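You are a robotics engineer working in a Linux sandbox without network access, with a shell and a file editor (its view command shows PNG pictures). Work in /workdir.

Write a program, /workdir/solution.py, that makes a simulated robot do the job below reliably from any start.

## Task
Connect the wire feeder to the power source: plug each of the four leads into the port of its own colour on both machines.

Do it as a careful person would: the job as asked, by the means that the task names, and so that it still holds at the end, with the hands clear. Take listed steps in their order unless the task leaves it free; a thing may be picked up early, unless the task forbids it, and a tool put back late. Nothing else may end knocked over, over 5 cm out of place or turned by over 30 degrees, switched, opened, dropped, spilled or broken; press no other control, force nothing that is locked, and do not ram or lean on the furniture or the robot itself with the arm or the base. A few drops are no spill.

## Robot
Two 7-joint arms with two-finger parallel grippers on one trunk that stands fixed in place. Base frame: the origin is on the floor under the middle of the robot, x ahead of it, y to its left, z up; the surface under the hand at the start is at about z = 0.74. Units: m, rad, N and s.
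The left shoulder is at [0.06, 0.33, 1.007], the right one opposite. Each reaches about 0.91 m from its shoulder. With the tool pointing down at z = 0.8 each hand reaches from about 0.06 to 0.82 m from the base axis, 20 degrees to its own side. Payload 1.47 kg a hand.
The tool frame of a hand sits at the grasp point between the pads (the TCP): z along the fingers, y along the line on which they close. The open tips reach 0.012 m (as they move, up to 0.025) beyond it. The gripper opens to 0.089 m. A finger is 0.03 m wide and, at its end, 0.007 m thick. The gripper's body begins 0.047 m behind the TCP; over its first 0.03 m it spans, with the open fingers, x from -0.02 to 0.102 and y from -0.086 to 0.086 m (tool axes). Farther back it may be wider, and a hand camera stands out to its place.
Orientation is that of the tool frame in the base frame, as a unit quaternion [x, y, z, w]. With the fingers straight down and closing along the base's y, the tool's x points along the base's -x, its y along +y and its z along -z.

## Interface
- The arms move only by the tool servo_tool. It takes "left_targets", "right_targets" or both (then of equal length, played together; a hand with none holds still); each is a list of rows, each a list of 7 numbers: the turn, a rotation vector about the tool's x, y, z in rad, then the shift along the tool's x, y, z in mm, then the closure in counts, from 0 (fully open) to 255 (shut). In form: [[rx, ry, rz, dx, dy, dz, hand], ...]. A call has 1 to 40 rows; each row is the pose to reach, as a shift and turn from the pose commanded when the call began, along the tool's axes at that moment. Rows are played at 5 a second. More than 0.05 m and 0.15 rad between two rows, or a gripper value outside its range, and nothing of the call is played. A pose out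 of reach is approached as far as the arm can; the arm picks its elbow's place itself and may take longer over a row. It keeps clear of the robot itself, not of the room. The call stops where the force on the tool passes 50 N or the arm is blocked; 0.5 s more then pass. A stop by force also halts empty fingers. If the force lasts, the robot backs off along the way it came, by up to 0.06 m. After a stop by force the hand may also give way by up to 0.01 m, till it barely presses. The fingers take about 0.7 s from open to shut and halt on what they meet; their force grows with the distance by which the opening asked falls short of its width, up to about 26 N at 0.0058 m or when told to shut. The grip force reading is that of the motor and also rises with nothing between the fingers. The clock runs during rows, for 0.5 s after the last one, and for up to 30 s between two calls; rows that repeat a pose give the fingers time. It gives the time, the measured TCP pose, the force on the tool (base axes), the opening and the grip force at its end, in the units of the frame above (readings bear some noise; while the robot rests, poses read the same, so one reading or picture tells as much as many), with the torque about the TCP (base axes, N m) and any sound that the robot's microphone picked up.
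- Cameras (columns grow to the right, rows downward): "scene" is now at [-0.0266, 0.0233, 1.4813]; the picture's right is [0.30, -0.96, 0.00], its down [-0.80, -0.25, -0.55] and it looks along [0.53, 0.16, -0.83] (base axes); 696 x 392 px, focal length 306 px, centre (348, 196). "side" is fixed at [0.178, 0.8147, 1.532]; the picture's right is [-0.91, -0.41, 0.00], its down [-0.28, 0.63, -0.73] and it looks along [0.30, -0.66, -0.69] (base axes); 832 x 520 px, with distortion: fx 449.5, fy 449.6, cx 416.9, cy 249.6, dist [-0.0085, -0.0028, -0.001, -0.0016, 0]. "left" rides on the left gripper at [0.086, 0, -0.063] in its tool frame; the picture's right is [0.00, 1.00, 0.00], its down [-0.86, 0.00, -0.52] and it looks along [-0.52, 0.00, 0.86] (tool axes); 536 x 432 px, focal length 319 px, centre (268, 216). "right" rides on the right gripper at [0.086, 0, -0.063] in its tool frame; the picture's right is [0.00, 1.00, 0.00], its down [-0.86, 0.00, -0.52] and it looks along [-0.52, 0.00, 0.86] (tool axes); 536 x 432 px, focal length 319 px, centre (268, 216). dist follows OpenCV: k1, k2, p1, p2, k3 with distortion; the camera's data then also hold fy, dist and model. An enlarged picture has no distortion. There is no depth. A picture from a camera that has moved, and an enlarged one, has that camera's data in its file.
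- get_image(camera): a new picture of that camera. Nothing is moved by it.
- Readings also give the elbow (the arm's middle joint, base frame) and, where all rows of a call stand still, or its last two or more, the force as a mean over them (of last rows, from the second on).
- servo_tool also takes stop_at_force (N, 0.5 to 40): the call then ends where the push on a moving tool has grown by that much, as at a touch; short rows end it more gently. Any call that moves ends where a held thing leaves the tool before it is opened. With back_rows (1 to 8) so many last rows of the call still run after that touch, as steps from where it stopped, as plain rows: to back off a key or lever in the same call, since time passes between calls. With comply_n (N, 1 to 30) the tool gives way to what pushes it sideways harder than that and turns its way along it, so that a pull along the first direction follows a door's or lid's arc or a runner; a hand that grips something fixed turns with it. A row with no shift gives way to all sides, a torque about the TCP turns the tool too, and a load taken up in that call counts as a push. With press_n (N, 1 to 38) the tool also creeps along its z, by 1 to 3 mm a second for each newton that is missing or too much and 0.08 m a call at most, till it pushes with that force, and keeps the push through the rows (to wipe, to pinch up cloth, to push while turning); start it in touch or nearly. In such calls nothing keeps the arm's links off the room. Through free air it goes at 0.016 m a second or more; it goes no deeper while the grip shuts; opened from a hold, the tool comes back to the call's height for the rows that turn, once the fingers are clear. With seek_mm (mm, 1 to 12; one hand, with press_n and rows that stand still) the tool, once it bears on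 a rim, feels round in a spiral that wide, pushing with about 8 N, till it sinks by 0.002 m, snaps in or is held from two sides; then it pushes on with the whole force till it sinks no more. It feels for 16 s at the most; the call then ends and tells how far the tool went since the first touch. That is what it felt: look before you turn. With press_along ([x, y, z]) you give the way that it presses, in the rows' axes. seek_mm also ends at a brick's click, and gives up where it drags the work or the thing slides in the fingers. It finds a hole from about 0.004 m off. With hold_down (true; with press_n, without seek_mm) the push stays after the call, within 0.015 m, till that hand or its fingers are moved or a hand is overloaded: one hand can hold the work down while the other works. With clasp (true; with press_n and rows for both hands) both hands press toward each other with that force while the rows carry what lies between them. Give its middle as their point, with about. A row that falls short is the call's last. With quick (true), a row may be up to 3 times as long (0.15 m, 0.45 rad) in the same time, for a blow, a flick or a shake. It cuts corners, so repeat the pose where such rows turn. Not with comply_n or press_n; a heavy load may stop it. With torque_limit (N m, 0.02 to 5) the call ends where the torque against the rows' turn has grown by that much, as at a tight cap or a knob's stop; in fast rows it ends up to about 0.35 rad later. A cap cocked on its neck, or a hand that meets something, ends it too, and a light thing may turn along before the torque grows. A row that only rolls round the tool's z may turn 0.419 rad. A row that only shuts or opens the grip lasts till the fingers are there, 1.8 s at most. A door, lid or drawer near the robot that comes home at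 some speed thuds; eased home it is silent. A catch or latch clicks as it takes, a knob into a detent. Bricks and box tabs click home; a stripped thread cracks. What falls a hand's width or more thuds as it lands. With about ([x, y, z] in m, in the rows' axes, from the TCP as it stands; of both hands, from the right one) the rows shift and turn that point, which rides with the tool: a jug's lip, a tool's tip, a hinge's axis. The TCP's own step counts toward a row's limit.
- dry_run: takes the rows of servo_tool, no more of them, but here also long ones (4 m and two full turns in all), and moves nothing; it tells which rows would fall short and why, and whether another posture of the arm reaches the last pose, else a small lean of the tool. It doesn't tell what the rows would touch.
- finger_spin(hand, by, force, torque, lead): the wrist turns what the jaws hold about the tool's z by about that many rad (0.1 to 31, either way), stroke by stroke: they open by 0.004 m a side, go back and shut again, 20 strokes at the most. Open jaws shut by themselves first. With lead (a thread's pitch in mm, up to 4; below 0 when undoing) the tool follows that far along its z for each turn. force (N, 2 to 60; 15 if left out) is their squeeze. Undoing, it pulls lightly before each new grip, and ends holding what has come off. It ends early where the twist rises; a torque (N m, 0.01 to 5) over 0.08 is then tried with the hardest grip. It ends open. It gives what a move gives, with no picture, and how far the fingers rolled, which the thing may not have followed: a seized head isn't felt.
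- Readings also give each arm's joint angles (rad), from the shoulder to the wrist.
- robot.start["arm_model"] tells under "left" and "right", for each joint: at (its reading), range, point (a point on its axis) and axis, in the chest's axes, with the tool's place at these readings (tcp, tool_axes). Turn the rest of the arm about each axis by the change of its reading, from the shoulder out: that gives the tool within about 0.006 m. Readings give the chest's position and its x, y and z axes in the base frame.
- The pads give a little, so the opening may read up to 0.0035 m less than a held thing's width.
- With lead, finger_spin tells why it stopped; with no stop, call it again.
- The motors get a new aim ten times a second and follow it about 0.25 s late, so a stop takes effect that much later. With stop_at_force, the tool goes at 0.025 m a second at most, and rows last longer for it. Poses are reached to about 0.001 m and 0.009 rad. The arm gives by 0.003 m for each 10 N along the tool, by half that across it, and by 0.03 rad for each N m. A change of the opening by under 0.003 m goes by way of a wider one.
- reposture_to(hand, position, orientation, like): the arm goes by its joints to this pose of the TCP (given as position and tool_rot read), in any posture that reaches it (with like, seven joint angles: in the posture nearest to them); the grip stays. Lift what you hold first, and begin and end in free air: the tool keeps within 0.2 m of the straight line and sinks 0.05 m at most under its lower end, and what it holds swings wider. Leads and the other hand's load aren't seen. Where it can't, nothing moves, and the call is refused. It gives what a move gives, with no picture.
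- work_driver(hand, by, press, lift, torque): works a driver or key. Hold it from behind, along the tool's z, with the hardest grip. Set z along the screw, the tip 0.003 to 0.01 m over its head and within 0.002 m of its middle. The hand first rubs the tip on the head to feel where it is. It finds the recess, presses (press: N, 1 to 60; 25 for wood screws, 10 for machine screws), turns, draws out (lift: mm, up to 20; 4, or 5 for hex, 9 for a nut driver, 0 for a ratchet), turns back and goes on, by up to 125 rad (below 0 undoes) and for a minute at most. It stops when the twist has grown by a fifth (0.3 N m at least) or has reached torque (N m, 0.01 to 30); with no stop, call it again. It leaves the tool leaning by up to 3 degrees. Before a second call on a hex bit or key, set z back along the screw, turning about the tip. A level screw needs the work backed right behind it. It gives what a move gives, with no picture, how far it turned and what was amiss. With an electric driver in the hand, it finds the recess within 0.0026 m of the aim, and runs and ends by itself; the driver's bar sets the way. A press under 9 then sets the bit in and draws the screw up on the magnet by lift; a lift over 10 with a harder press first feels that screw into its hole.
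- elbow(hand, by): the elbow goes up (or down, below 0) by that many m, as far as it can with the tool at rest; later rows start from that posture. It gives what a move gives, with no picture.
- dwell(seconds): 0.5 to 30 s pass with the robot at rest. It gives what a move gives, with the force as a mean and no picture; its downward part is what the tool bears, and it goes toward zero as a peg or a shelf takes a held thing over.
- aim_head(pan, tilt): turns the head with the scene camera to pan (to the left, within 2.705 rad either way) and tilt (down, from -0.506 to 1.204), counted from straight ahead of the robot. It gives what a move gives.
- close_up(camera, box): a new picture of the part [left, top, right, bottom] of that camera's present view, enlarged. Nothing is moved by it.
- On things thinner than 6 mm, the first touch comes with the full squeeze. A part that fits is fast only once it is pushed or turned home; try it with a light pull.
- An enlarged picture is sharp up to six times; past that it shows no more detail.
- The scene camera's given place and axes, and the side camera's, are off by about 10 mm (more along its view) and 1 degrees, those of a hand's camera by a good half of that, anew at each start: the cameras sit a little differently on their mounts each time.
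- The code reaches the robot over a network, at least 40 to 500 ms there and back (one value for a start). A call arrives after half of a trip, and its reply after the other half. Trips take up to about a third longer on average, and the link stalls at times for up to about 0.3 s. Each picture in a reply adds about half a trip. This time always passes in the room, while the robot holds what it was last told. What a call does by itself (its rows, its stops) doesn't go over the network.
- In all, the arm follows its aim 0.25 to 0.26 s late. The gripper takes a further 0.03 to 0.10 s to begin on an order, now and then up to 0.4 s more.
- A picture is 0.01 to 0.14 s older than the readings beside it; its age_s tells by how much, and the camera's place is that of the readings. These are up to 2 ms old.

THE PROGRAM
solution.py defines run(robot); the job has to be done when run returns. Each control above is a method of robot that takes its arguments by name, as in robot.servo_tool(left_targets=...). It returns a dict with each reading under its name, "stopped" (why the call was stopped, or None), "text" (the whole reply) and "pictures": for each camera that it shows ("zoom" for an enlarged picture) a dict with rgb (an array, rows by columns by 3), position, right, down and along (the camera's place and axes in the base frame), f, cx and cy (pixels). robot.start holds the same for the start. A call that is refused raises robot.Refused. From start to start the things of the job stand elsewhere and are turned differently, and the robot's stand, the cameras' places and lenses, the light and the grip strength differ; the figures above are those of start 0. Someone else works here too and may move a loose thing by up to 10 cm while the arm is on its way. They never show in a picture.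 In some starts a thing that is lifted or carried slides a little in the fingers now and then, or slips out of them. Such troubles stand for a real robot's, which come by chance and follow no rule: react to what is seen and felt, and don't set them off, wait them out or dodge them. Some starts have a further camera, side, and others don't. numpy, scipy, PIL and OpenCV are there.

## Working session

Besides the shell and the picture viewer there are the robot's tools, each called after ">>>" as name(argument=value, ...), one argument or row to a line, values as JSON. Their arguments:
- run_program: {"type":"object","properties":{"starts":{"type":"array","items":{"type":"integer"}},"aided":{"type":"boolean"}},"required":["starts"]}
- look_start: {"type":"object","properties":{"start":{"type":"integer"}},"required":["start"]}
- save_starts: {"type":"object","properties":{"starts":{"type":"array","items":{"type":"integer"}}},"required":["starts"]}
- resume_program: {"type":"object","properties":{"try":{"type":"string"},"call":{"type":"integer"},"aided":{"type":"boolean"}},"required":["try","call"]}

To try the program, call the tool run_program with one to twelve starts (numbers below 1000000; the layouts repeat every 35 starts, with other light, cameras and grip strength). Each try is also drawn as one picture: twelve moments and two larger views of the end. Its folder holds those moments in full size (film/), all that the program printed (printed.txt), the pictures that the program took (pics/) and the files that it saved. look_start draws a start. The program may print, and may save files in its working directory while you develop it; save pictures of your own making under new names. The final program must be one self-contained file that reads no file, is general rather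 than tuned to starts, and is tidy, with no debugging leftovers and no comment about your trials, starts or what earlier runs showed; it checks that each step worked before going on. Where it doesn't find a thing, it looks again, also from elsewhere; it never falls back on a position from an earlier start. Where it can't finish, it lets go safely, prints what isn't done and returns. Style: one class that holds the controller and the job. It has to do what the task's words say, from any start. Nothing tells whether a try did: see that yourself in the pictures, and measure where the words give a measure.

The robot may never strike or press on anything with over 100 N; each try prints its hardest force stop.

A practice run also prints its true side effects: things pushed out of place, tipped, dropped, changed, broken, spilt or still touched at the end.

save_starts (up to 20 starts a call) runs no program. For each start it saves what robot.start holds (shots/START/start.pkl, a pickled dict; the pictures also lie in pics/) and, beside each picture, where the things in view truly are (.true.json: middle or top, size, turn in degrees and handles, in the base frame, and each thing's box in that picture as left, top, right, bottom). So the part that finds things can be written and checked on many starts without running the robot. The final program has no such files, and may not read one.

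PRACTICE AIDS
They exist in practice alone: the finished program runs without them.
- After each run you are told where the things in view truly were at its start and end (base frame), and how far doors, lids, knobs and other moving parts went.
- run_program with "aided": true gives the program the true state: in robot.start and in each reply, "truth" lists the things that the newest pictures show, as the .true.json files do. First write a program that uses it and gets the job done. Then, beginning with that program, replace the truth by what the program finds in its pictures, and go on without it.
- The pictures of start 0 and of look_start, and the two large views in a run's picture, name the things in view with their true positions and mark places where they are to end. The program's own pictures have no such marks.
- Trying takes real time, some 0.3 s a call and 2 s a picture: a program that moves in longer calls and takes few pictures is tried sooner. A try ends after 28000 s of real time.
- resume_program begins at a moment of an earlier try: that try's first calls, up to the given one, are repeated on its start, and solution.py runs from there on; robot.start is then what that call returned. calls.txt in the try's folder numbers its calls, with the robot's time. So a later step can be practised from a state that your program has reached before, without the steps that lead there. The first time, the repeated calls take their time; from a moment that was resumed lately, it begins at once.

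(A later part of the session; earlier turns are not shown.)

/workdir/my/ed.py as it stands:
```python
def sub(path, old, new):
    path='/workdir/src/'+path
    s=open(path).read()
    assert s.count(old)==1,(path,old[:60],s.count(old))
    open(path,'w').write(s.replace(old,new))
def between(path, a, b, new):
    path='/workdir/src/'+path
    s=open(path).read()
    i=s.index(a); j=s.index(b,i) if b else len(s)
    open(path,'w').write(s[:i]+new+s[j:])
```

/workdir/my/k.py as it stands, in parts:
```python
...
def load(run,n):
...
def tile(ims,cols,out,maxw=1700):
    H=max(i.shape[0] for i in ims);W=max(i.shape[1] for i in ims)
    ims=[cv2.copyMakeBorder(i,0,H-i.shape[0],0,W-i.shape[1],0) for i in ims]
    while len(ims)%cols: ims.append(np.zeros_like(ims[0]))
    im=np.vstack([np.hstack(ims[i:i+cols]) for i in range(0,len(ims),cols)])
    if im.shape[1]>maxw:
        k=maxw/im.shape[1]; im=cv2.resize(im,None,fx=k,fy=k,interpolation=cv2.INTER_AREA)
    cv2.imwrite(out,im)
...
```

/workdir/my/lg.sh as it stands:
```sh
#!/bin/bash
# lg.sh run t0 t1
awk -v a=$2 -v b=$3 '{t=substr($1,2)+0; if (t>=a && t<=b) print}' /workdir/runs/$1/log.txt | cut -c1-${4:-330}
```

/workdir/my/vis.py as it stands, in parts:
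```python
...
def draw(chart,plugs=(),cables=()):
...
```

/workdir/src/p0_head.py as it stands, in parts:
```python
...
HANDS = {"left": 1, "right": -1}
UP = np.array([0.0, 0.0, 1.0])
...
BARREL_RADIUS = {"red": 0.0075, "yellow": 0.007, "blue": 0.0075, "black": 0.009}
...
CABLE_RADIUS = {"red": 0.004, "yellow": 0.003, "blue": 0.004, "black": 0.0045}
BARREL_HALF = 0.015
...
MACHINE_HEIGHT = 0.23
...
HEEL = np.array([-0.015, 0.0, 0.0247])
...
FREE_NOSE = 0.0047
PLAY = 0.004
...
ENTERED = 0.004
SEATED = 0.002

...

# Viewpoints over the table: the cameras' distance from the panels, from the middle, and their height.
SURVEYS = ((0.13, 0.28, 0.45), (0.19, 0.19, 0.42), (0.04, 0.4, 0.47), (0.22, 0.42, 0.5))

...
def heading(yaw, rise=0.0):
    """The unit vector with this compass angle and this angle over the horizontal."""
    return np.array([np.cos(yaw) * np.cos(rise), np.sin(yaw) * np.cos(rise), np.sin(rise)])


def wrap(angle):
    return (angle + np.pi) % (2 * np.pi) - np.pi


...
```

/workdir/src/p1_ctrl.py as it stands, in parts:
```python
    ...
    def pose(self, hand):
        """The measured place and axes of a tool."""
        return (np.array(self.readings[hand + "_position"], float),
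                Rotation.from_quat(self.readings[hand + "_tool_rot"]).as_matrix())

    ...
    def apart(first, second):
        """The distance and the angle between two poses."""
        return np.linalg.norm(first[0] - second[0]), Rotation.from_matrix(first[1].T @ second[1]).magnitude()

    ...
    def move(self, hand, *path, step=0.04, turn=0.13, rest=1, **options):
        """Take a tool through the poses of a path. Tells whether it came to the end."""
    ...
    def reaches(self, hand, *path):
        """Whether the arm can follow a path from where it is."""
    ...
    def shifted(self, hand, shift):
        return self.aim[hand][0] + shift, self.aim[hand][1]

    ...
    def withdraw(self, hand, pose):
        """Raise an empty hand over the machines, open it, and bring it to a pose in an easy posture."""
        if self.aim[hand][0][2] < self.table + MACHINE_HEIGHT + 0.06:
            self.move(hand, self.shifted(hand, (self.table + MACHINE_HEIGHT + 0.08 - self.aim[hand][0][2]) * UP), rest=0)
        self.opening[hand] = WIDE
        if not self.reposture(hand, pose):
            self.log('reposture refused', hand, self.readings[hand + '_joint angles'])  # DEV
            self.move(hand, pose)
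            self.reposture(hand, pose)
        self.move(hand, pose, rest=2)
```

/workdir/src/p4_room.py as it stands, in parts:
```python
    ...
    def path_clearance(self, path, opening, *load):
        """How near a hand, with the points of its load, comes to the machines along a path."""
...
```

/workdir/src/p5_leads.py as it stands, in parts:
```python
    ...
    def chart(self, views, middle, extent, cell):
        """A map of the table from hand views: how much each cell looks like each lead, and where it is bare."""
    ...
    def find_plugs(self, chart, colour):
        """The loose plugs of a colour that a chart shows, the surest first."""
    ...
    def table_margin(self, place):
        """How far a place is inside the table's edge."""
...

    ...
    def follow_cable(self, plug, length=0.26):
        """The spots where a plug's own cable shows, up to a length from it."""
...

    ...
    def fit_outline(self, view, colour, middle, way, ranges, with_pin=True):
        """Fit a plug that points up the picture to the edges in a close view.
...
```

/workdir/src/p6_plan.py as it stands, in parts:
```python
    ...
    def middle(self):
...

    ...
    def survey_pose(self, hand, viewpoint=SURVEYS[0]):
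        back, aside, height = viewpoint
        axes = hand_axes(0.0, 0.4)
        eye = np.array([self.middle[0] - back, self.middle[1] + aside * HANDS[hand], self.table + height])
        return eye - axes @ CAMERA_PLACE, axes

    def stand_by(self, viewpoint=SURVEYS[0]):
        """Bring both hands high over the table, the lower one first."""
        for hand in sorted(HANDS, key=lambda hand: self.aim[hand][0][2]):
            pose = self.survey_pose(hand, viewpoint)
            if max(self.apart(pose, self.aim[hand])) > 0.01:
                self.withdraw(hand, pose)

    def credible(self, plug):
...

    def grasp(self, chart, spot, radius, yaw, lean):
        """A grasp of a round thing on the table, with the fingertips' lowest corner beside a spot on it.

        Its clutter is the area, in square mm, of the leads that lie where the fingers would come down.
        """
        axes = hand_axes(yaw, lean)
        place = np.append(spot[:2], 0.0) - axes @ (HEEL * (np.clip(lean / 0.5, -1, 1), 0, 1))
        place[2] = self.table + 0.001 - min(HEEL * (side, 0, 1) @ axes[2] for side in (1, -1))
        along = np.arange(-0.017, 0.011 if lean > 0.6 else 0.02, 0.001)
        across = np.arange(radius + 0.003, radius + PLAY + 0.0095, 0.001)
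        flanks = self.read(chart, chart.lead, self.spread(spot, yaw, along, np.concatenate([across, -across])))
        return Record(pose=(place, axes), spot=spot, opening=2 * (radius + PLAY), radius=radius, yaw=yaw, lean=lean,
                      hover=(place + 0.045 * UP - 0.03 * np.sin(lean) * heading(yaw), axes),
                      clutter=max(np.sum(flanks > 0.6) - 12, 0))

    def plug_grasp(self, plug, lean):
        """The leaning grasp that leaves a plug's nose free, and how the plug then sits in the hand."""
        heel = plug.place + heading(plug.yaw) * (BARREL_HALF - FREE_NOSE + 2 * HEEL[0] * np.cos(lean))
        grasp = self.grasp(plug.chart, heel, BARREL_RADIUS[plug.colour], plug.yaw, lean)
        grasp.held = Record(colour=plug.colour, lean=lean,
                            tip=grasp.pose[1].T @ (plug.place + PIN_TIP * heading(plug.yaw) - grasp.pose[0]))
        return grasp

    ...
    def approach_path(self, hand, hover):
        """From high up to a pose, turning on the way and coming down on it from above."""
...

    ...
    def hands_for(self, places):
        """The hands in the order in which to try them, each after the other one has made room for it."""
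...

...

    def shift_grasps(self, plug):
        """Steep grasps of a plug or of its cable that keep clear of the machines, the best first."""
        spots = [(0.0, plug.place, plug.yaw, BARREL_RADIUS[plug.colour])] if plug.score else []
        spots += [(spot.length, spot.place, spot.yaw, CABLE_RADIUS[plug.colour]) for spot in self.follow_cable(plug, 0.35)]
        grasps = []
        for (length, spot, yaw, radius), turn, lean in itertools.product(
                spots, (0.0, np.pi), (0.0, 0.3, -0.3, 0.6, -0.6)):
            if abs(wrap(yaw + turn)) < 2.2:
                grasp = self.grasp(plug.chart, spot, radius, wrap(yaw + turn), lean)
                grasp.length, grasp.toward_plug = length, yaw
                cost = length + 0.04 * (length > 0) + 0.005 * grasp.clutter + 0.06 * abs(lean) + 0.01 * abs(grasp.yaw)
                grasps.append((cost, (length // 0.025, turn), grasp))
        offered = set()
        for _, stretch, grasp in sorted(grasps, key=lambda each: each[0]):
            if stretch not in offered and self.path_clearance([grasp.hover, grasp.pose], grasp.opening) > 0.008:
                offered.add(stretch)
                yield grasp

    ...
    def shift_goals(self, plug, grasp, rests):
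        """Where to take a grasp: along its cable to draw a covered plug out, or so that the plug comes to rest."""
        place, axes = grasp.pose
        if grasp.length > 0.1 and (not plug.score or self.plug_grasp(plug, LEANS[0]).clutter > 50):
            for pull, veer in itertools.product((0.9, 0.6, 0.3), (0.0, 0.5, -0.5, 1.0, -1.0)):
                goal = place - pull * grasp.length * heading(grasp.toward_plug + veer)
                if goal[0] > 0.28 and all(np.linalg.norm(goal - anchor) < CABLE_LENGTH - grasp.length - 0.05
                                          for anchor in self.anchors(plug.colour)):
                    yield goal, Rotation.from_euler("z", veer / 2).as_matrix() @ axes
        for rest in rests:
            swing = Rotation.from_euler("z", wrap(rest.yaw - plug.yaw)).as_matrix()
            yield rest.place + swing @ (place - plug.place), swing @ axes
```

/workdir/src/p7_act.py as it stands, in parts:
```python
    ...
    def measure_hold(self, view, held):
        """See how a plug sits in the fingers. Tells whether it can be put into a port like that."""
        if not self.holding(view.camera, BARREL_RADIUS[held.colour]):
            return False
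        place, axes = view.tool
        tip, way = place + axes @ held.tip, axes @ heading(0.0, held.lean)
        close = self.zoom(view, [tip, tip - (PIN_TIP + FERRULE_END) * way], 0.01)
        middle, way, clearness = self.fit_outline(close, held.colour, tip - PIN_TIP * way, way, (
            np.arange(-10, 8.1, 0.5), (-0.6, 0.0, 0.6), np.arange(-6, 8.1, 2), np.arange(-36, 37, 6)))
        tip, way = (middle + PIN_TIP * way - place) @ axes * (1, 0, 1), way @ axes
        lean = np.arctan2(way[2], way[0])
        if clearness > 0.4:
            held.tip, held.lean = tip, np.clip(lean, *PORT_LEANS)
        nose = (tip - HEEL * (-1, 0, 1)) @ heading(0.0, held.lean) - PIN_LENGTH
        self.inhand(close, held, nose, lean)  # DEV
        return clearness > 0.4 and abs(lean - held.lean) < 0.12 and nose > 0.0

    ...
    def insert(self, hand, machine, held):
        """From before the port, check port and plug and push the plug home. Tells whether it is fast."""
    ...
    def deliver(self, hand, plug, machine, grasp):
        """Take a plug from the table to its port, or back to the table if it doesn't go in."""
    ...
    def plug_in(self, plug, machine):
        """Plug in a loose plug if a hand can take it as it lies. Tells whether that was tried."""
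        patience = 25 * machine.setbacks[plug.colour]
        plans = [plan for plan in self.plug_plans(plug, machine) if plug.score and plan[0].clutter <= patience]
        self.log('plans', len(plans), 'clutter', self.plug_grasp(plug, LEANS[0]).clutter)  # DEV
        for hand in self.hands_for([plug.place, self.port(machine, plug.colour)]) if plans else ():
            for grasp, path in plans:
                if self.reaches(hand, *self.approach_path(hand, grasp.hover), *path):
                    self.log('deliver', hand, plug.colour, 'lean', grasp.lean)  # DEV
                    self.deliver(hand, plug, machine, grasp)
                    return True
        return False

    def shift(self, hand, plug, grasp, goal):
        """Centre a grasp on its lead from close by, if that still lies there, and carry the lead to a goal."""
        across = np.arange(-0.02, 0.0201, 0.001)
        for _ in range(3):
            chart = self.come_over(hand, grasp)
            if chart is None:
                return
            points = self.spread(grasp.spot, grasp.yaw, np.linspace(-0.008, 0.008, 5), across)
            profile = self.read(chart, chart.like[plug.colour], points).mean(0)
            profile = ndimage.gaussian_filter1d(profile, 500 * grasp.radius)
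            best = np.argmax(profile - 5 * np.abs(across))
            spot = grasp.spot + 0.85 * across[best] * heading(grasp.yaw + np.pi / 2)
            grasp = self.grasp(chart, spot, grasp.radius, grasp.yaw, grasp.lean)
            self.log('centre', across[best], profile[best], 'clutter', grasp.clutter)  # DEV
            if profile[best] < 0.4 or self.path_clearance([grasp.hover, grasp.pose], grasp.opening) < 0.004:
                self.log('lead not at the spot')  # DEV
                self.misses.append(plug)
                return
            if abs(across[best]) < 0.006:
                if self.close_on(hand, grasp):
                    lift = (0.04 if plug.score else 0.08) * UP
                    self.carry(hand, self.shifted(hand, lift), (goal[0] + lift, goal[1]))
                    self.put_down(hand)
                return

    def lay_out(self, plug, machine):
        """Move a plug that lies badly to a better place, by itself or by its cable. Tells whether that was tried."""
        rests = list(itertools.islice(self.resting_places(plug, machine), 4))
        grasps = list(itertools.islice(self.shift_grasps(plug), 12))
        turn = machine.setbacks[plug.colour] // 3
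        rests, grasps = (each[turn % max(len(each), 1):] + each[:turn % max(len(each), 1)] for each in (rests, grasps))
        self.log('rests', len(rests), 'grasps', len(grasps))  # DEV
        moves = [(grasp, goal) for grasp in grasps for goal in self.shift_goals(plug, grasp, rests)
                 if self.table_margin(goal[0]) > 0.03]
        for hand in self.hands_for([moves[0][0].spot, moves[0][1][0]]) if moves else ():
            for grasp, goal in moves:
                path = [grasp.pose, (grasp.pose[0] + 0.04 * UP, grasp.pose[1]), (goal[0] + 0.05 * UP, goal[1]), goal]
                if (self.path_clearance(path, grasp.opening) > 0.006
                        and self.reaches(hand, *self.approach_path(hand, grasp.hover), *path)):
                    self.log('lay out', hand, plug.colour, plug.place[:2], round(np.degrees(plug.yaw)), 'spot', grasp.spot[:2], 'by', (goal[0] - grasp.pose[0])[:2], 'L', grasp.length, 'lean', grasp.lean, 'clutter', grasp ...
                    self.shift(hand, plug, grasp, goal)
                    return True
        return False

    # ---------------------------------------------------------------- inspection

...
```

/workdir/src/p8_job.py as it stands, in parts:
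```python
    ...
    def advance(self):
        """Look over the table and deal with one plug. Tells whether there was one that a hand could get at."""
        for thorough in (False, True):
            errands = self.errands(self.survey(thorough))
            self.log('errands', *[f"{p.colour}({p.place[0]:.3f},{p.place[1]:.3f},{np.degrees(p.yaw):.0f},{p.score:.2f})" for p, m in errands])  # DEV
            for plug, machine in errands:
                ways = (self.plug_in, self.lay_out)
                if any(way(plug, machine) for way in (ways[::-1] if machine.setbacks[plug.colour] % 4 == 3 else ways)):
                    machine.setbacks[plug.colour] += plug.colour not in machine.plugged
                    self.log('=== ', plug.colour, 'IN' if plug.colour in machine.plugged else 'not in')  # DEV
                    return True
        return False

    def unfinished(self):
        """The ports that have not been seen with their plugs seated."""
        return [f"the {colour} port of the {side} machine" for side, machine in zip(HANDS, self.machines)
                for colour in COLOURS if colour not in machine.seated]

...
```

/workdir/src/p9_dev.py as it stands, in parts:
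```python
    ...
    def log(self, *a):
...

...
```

View /workdir/my/out.png

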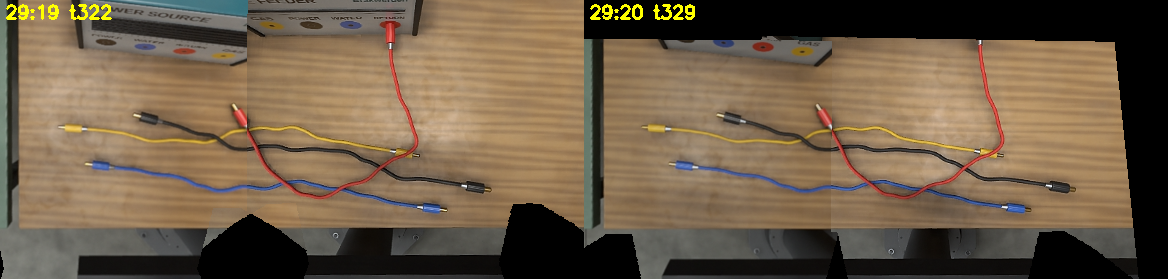

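```bash
cd /workdir && python3 - <<'EOF'
import sys; sys.path.insert(0,'/workdir/my')
from k import *; import vis
ims=[]
for n in (19,20,21):
    P,d=load('019_start29',n); ch=P.chart(d['views'],P.middle-(0.15,0,0),np.array([0.4,0.72]),0.00125)
    ps=P.find_plugs(ch,'red'); print(n,[(p.place.round(3),round(p.score,2),p.parts) for p in P.cands], P.middle)
    ims.append(cv2.resize(vis.draw(ch,ps)[260:400,480:680],None,fx=3,fy=3,interpolation=0))
tile(ims,3,'my/out.png')
EOF
my/lg.sh 019_start29 346 347 | grep errands
```

```text
19 [(array([0.45 , 0.167, 0.747]), np.float64(0.88), array([0.82, 0.94, 0.  , 1.  , 0.  , 0.  , 0.51])), (array([0.4  , 0.142, 0.747]), np.float64(0.33), array([0.55, 0.12, 0.01, 1.  , 0.66, 0.  , 0.  ])), (array([ 0.364, -0.092,  0.747]), np.float64(0.25), array([0.49, 0.01, 0.01, 1.  , 1.  , 0.  , 0.  ])), (array([ 0.555, -0.104,  0.747]), np.float64(0.23), array([0.46, 0.  , 0.  , 1.  , 0.  , 0.  , 0.  ])), (array([ 0.323, -0.02 ,  0.747]), np.float64(0.23), array([0.47, 0.  , 0.01, 1.  , 1.  , 0.  , 0.  ])), (array([0.331, 0.087, 0.747]), np.float64(0.28), array([0.49, 0.07, 0.01, 1.  , 1.  , 0.  , 0.  ])), (array([ 0.404, -0.145,  0.747]), np.float64(0.21), array([0.42, 0.  , 0.01, 1.  , 0.  , 0.26, 0.  ])), (array([0.309, 0.032, 0.747]), np.float64(0.23), array([0.46, 0.  , 0.03, 0.91, 0.48, 0.  , 0.  ])), (array([0.358, 0.115, 0.747]), np.float64(0.24), array([0.48, 0.  , 0.01, 1.  , 1.  , 0.  , 0.  ])), (array([0.321, 0.07 , 0.747]), np.float64(0.24), array([0.47, 0.  , 0.03, 1.  , 0.97, 0.  , 0.  ])), (array([ 0.535, -0.108,  0.747]), np.float64(0.23), array([0.45, 0.  , 0.  , 1.  , 0.67, 0.  , 0.  ])), (array([ 0.5  , -0.116,  0.747]), np.float64(0.22), array([0.44, 0.  , 0.  , 1.  , 1.  , 0.  , 0.  ])), (array([ 0.439, -0.14 ,  0.747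]), np.float64(0.21), array([0.42, 0.  , 0.  , 1.  , 1.  , 0.  , 0.  ])), (array([ 0.324, -0.021,  0.747]), np.float64(0.23), array([0.47, 0.  , 0.01, 1.  , 1.  , 0.  , 0.  ]))] [0.58064255 0.15461822 0.78999811]
20 [(array([0.45 , 0.168, 0.747]), np.float64(0.89), array([0.84, 0.95, 0.  , 1.  , 0.  , 0.  , 0.31])), (array([0.397, 0.14 , 0.747]), np.float64(0.28), array([0.51, 0.06, 0.  , 1.  , 0.66, 0.  , 0.  ])), (array([ 0.565, -0.114,  0.747]), np.float64(0.25), array([0.5 , 0.  , 0.01, 1.  , 0.  , 0.  , 0.  ])), (array([ 0.363, -0.09 ,  0.747]), np.float64(0.25), array([0.48, 0.02, 0.01, 1.  , 1.  , 0.  , 0.  ])), (array([ 0.534, -0.117,  0.747]), np.float64(0.27), array([0.48, 0.06, 0.01, 1.  , 1.  , 0.  , 0.  ])), (array([ 0.534, -0.117,  0.747]), np.float64(0.27), array([0.48, 0.06, 0.01, 1.  , 1.  , 0.  , 0.  ])), (array([ 0.402, -0.146,  0.747]), np.float64(-0.11), array([0.42, 0.03, 0.49, 0.  , 0.  , 1.  , 0.  ])), (array([ 0.488, -0.129,  0.747]), np.float64(0.24), array([0.47, 0.  , 0.01, 1.  , 1.  , 0.  , 0.  ])), (array([ 0.492, -0.128,  0.747]), np.float64(0.24), array([0.47, 0.  , 0.01, 1.  , 1.  , 0.  , 0.  ])), (array([ 0.456, -0.14 ,  0.747]), np.float64(0.23), array([0.46, 0.  , 0.01, 1.  , 1.  , 0.  , 0.  ])), (array([ 0.317, -0.004,  0.747]), np.float64(0.23), array([0.45, 0.  , 0.  , 1.  , 0.71, 0.  , 0.  ])), (array([ 0.454, -0.14 ,  0.747]), np.float64(0.23), array([0.46, 0.  , 0.  , 1.  , 1.  , 0.  , 0.  ])), (array([ 0.339, -0.055,  0.747]), np.float64(0.22), array([0.45, 0.  , 0.02, 1.  , 1.  , 0.  , 0.  ])), (array([0.311, 0.016, 0.747]), np.float64(0.22), array([0.44, 0.  , 0.08, 0.87, 0.7 , 0.  , 0.  ]))] [0.58064255 0.15461822 0.78999811]
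21 [(array([0.403, 0.144, 0.747]), np.float64(0.33), array([0.58, 0.08, 0.03, 1.  , 0.  , 0.  , 0.  ])), (array([ 0.364, -0.093,  0.747]), np.float64(0.27), array([0.52, 0.01, 0.02, 1.  , 1.  , 0.04, 0.  ])), (array([0.34 , 0.098, 0.747]), np.float64(0.3), array([0.53, 0.07, 0.02, 1.  , 0.  , 0.  , 0.  ])), (array([ 0.546, -0.093,  0.747]), np.float64(0.24), array([0.48, 0.  , 0.01, 1.  , 0.  , 0.  , 0.  ])), (array([ 0.402, -0.141,  0.747]), np.float64(0.23), array([0.46, 0.  , 0.03, 1.  , 0.  , 0.37, 0.  ])), (array([ 0.501, -0.104,  0.747]), np.float64(0.26), array([0.47, 0.05, 0.  , 1.  , 1.  , 0.  , 0.  ])), (array([ 0.496, -0.106,  0.747]), np.float64(0.25), array([0.47, 0.04, 0.01, 1.  , 1.  , 0.  , 0.  ])), (array([ 0.343, -0.066,  0.747]), np.float64(0.23), array([0.45, 0.01, 0.01, 1.  , 0.  , 0.  , 0.  ])), (array([ 0.427, -0.137,  0.747]), np.float64(0.24), array([0.45, 0.02, 0.01, 1.  , 0.52, 0.  , 0.  ]))] [0.58064255 0.15461822 0.78999811]
[346.3] errands red(0.450,0.168,30,0.89) yellow(0.431,0.468,85,0.94) yellow(0.388,-0.157,-94,0.00) black(0.448,0.332,78,0.87) black(0.324,-0.254,-100,0.93) blue(0.364,0.418,81,0.91) blue(0.287,-0.176,-97,0.93)
```

View /workdir/my/out.png

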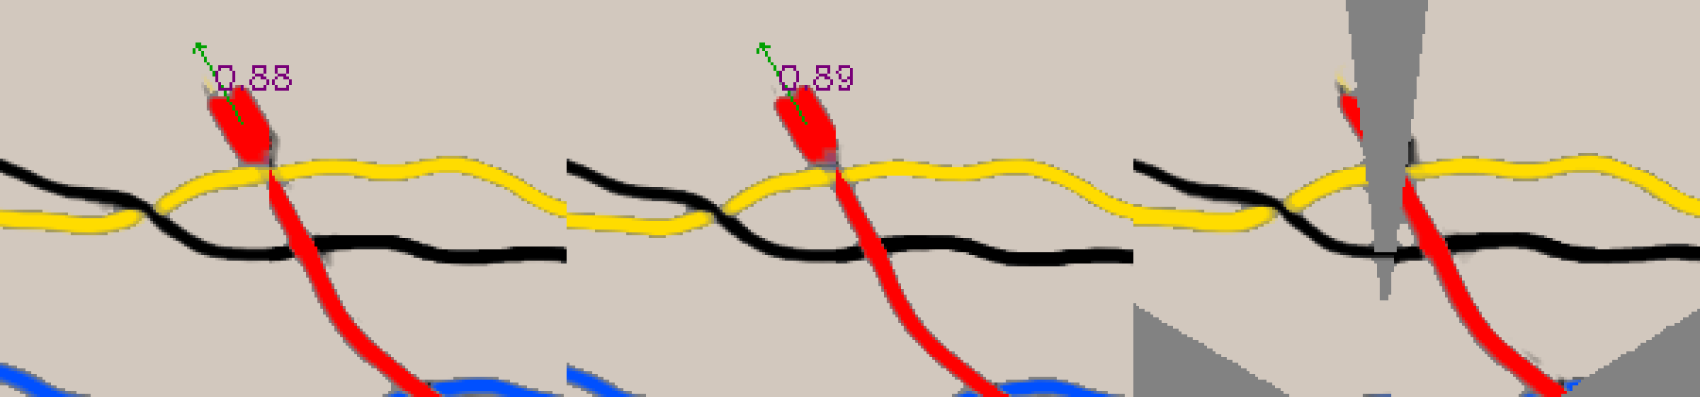

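```bash
cd /workdir && python3 - <<'EOF'
import sys; sys.path.insert(0,'my')
from ed import *
sub('p7_act.py','np.arange(-10, 8.1, 0.5), (-0.6, 0.0, 0.6), np.arange(-6, 8.1, 2), np.arange(-36, 37, 6)))',
 'np.arange(-10, 8.1, 0.5), np.arange(-2.1, 2.2, 0.7), np.arange(-6, 8.1, 2), np.arange(-36, 37, 6)))')
sub('p7_act.py','@ axes * (1, 0, 1), way @ axes','@ axes * (1, 0.6, 1), way @ axes')
sub('p7_act.py','        if clearness > 0.4:','        if clearness > 0.45:')
sub('p7_act.py','return clearness > 0.4 and','return clearness > 0.45 and')
sub('p0_head.py','SEATED = 0.002','SEATED = 0.003')
sub('p0_head.py','''# Viewpoints over the table: the cameras' distance from the panels, from the middle, and their height.
SURVEYS = ((0.13, 0.28, 0.45), (0.19, 0.19, 0.42), (0.04, 0.4, 0.47), (0.22, 0.42, 0.5))''',
'''# Viewpoints over the table: the cameras' distance from the panels, half of that between them, how far both
# are to the left, and their height.
SURVEYS = ((0.13, 0.28, 0.0, 0.45), (0.19, 0.21, 0.08, 0.42), (0.04, 0.3, -0.1, 0.47), (0.22, 0.42, 0.0, 0.5))''')
sub('p6_plan.py','back, aside, height = viewpoint','back, aside, left, height = viewpoint')
sub('p6_plan.py','self.middle[1] + aside * HANDS[hand]','self.middle[1] + left + aside * HANDS[hand]')
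# nose grasps
sub('p6_plan.py','''    def grasp(self, chart, spot, radius, yaw, lean):
        """A grasp of a round thing on the table, with the fingertips' lowest corner beside a spot on it.
''','''    def grasp(self, chart, spot, radius, yaw, lean, ahead=0.0):
        """A grasp of a round thing on the table, with the fingertips' lowest part some way ahead of a spot on it.
''')
sub('p6_plan.py','place = np.append(spot[:2], 0.0) - axes @','place = spot + ahead * heading(yaw) - axes @')
sub('p6_plan.py','along = np.arange(-0.017, 0.011','along = ahead + np.arange(-0.017, 0.011')
sub('p6_plan.py','''        return Record(pose=(place, axes), spot=spot, opening=2 * (radius + PLAY), radius=radius, yaw=yaw, lean=lean,
                      hover=(place + 0.045 * UP - 0.03 * np.sin(lean) * heading(yaw), axes),
                      clutter=max(np.sum(flanks > 0.6) - 12, 0))''','''        return Record(pose=(place, axes), spot=spot, radius=radius, yaw=yaw, lean=lean, ahead=ahead,
                      hover=(place + 0.045 * UP - 0.03 * np.sin(lean) * heading(yaw), axes),
                      opening=2 * (radius + PLAY), clutter=max(np.sum(flanks > 0.6) - 12, 0))''')
sub('p6_plan.py','''        heel = plug.place + heading(plug.yaw) * (BARREL_HALF - FREE_NOSE + 2 * HEEL[0] * np.cos(lean))
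        grasp = self.grasp(plug.chart, heel, BARREL_RADIUS[plug.colour], plug.yaw, lean)
''','''        grasp = self.grasp(plug.chart, plug.place, BARREL_RADIUS[plug.colour], plug.yaw, lean,
                           BARREL_HALF - FREE_NOSE + 2 * HEEL[0] * np.cos(lean))
''')
between('p6_plan.py','    def shift_grasps(','        offered = set()','''    def shift_grasps(self, plug):
        """Steep grasps of a plug, of its nose or of its cable that keep clear of the machines, the best first."""
        leans, barrel = (0.0, 0.3, -0.3, 0.6, -0.6), Record(length=0.0, place=plug.place, yaw=plug.yaw)
        kinds = list(itertools.product(self.follow_cable(plug, 0.35), leans, [0.0]))
        if plug.score:
            kinds += [*itertools.product([barrel], leans, [0.0]), (barrel, 0.0, 0.011), (barrel, 0.0, 0.02)]
        grasps = []
        for (spot, lean, ahead), turn in itertools.product(kinds, (0.0, np.pi)):
            radius, yaw = (CABLE_RADIUS if spot.length else BARREL_RADIUS)[plug.colour], wrap(spot.yaw + turn)
            if abs(yaw) < 2.2:
                grasp = self.grasp(plug.chart, spot.place, radius, yaw, lean, ahead * np.cos(turn))
                grasp.length, grasp.toward_plug = spot.length, spot.yaw
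                cost = (spot.length + 0.04 * (spot.length > 0) + 2 * max(spot.length - 0.12, 0) + ahead
                        + 0.005 * grasp.clutter + 0.06 * abs(lean) + 0.01 * abs(yaw))
                grasps.append((cost, (spot.length // 0.025, turn), grasp))
''')
sub('p6_plan.py','''itertools.product((0.9, 0.6, 0.3), (0.0, 0.5, -0.5, 1.0, -1.0)):
                goal = place - pull * grasp.length * heading''','''itertools.product((1.1, 0.7, 0.4), (0.0, 0.5, -0.5, 1.0, -1.0)):
                goal = place - pull * min(grasp.length, 0.16) * heading''')
sub('p7_act.py','grasp.radius, grasp.yaw, grasp.lean)','grasp.radius, grasp.yaw, grasp.lean, grasp.ahead)')
between('p7_act.py','        moves = [(grasp, goal) for','    # ---------------------------------------------------------------- inspection','''        for grasp in grasps:
            lifted = (grasp.pose[0] + 0.04 * UP, grasp.pose[1])
            paths = [[grasp.pose, lifted, (goal[0] + 0.05 * UP, goal[1]), goal]
                     for goal in self.shift_goals(plug, grasp, rests) if self.table_margin(goal[0]) > 0.03]
            paths = [path for path in paths if self.path_clearance(path, grasp.opening) > 0.006][:5]
            for hand in self.hands_for([grasp.spot, paths[0][-1][0]]) if paths else ():
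                for path in paths:
                    if self.reaches(hand, *self.approach_path(hand, grasp.hover), *path):
                        self.log('lay out', hand, plug.colour, plug.place[:2], round(np.degrees(plug.yaw)), 'spot', grasp.spot[:2], 'by', (path[-1][0] - grasp.pose[0])[:2], 'L', grasp.length, 'ahead', grasp.ahead, 'lean', grasp.lean, 'clutter', grasp.clutter)  # DEV
                        self.shift(hand, plug, grasp, path[-1])
                        return True
        return False

''')
between('p8_job.py','            for plug, machine in errands:','    def unfinished','''            for plug, machine in errands:
                setbacks = machine.setbacks[plug.colour]
                ways = (self.plug_in, self.lay_out)
                for way in ways[::-1] if setbacks[-2:] == [self.plug_in.__name__] * 2 else ways:
                    if way(plug, machine):
                        setbacks += [way.__name__] * (plug.colour not in machine.plugged)
                        self.log('=== ', plug.colour, 'IN' if plug.colour in machine.plugged else 'not in')  # DEV
                        return True
        return False

''')
EOF
grep -n "setbacks" src/*.py | cut -c1-170
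```

```text
src/p3_mach.py:47:                                 plugged=set(), seated=set(), setbacks=Counter())
src/p6_plan.py:65:            setbacks = max(machine.setbacks[colour] for machine in waiting)
src/p6_plan.py:67:                    + 0.15 * len(waiting) + 0.05 * max(setbacks - 4, 0))
src/p6_plan.py:76:                    + 0.3 * max(0.7 - plug.score, 0) + 0.05 * max(machine.setbacks[plug.colour] - 1, 0))
src/p7_act.py:184:        grasp = self.pick_plug(hand, plug, grasp, 25 + 40 * machine.setbacks[plug.colour])
src/p7_act.py:200:        patience = 25 * machine.setbacks[plug.colour]
src/p7_act.py:240:        turn = machine.setbacks[plug.colour] // 3
src/p8_job.py:23:                setbacks = machine.setbacks[plug.colour]
src/p8_job.py:25:                for way in ways[::-1] if setbacks[-2:] == [self.plug_in.__name__] * 2 else ways:
src/p8_job.py:27:                        setbacks += [way.__name__] * (plug.colour not in machine.plugged)
src/p9_dev.py:38:        print('setbacks', [{k: v for k, v in m.setbacks.items() if v} for m in self.machines])
```

```bash
cd /workdir && python3 - <<'EOF'
import sys; sys.path.insert(0,'my')
from ed import *
between('p8_job.py','            for plug, machine in errands:','    def unfinished','''            for plug, machine in errands:
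                ways = (self.plug_in, self.lay_out)
                if any(way(plug, machine) for way in (ways if machine.deliveries[plug.colour] < 2 else ways[::-1])):
                    machine.setbacks[plug.colour] += plug.colour not in machine.plugged
                    self.log('=== ', plug.colour, 'IN' if plug.colour in machine.plugged else 'not in')  # DEV
                    return True
        return False

''')
sub('p8_job.py','''        """Look over the table and deal with one plug. Tells whether there was one that a hand could get at."""''',
'''        """Look over the table and deal with one plug. Tells whether there was one that a hand could get at.

        A plug is laid out anew where it can't be taken as it lies, or after two deliveries that failed.
        """''')
sub('p3_mach.py','setbacks=Counter())','setbacks=Counter(), deliveries=Counter())')
sub('p7_act.py','''                    self.deliver(hand, plug, machine, grasp)
''','''                    self.deliver(hand, plug, machine, grasp)
                    machine.deliveries[plug.colour] += 1
''')
sub('p7_act.py','''                        self.shift(hand, plug, grasp, path[-1])
''','''                        self.shift(hand, plug, grasp, path[-1])
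                        machine.deliveries[plug.colour] = 0
''')
sub('p6_plan.py','''            pose = self.survey_pose(hand, viewpoint)
            if max(self.apart(pose, self.aim[hand])) > 0.01:
                self.withdraw(hand, pose)
''','''            self.withdraw(hand, self.survey_pose(hand, viewpoint))
''')
sub('p1_ctrl.py','''        if self.aim[hand][0][2] < self.table + MACHINE_HEIGHT + 0.06:
            self.move(hand, self.shifted(hand, (self.table + MACHINE_HEIGHT + 0.08 - self.aim[hand][0][2]) * UP), rest=0)
''','''        if max(self.apart(pose, self.aim[hand])) < 0.01:
            return
        rise = self.table + MACHINE_HEIGHT + 0.08 - self.aim[hand][0][2]
        if rise > 0.02:
            self.move(hand, self.shifted(hand, rise * UP), rest=0)
''')
EOF
./build.sh; python3 - <<'EOF'
import sys,time,itertools; sys.path.insert(0,'/workdir/my')
from k import *
for run,n,col in (('019_start15',21,'red'),('019_start25',13,'red'),('019_start29',12,'red'),('019_start26',17,'black'),('019_start21',11,'black')):
    P,d=load(run,n); ch=P.chart(d['views'],P.middle-(0.15,0,0),np.array([0.4,0.72]),0.00125)
    p=max(P.find_plugs(ch,col),key=lambda p:P.plug_grasp(p,0.96).clutter); t=time.time()
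    print(run,p.place.round(2),P.plug_grasp(p,0.96).clutter,[(round(float(g.length),2),float(g.ahead),int(g.clutter)) for g in itertools.islice(P.shift_grasps(p),4)],round(time.time()-t,2))
for run,n in (('019_start25',24),('019_start25',29),('019_start26',35),('013_start22',29)):
    P,d=load(run,n); P.log=print; v=d['views'][0]; h=d['held']; place,axes=v.tool; t=time.time()
    tip,way=place+axes@h.tip,axes@S.heading(0,0.96)
    P.fit_outline(v,h.colour,tip-0.029*way,way,(np.arange(-10, 8.1, 0.5), np.arange(-2.1, 2.2, 0.7), np.arange(-6, 8.1, 2), np.arange(-36, 37, 6))); print(time.time()-t)
EOF
```

```text
019_start15 [0.48 0.35 0.75] 76 [(0.0, 0.02, 0), (0.0, -0.02, 0), (0.05, 0.0, 6), (0.04, -0.0, 14)] 0.08
019_start25 [0.38 0.33 0.75] 88 [(0.0, 0.011, 0), (0.0, -0.02, 0), (0.11, 0.0, 5), (0.11, -0.0, 8)] 0.06
019_start29 [0.44 0.41 0.75] 69 [(0.24, -0.0, 12), (0.25, 0.0, 8), (0.24, 0.0, 16), (0.25, -0.0, 16)] 0.08
019_start26 [ 0.41 -0.23  0.75] 79 [(0.12, 0.0, 0), (0.12, -0.0, 0), (0.13, 0.0, 0), (0.13, -0.0, 0)] 0.07
019_start21 [0.47 0.22 0.75] 262 [(0.1, -0.0, 9), (0.1, 0.0, 22), (0.11, 0.0, 37), (0.11, -0.0, 64)] 0.08
   outline red [ 0.1  2.1 -2.5  2.3  0.8] 0.63
0.6196160316467285
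   outline red [-0.4  2.  -8.3 -2.9  0.9] 0.64
0.4190225601196289
   outline yellow [ 0.1  2.1 -2.2  4.9  0.1] 0.4
0.41562938690185547
   outline black [ 0.3 -0.1  4.3 -8.6  0.5] 0.46
0.5223090648651123
```

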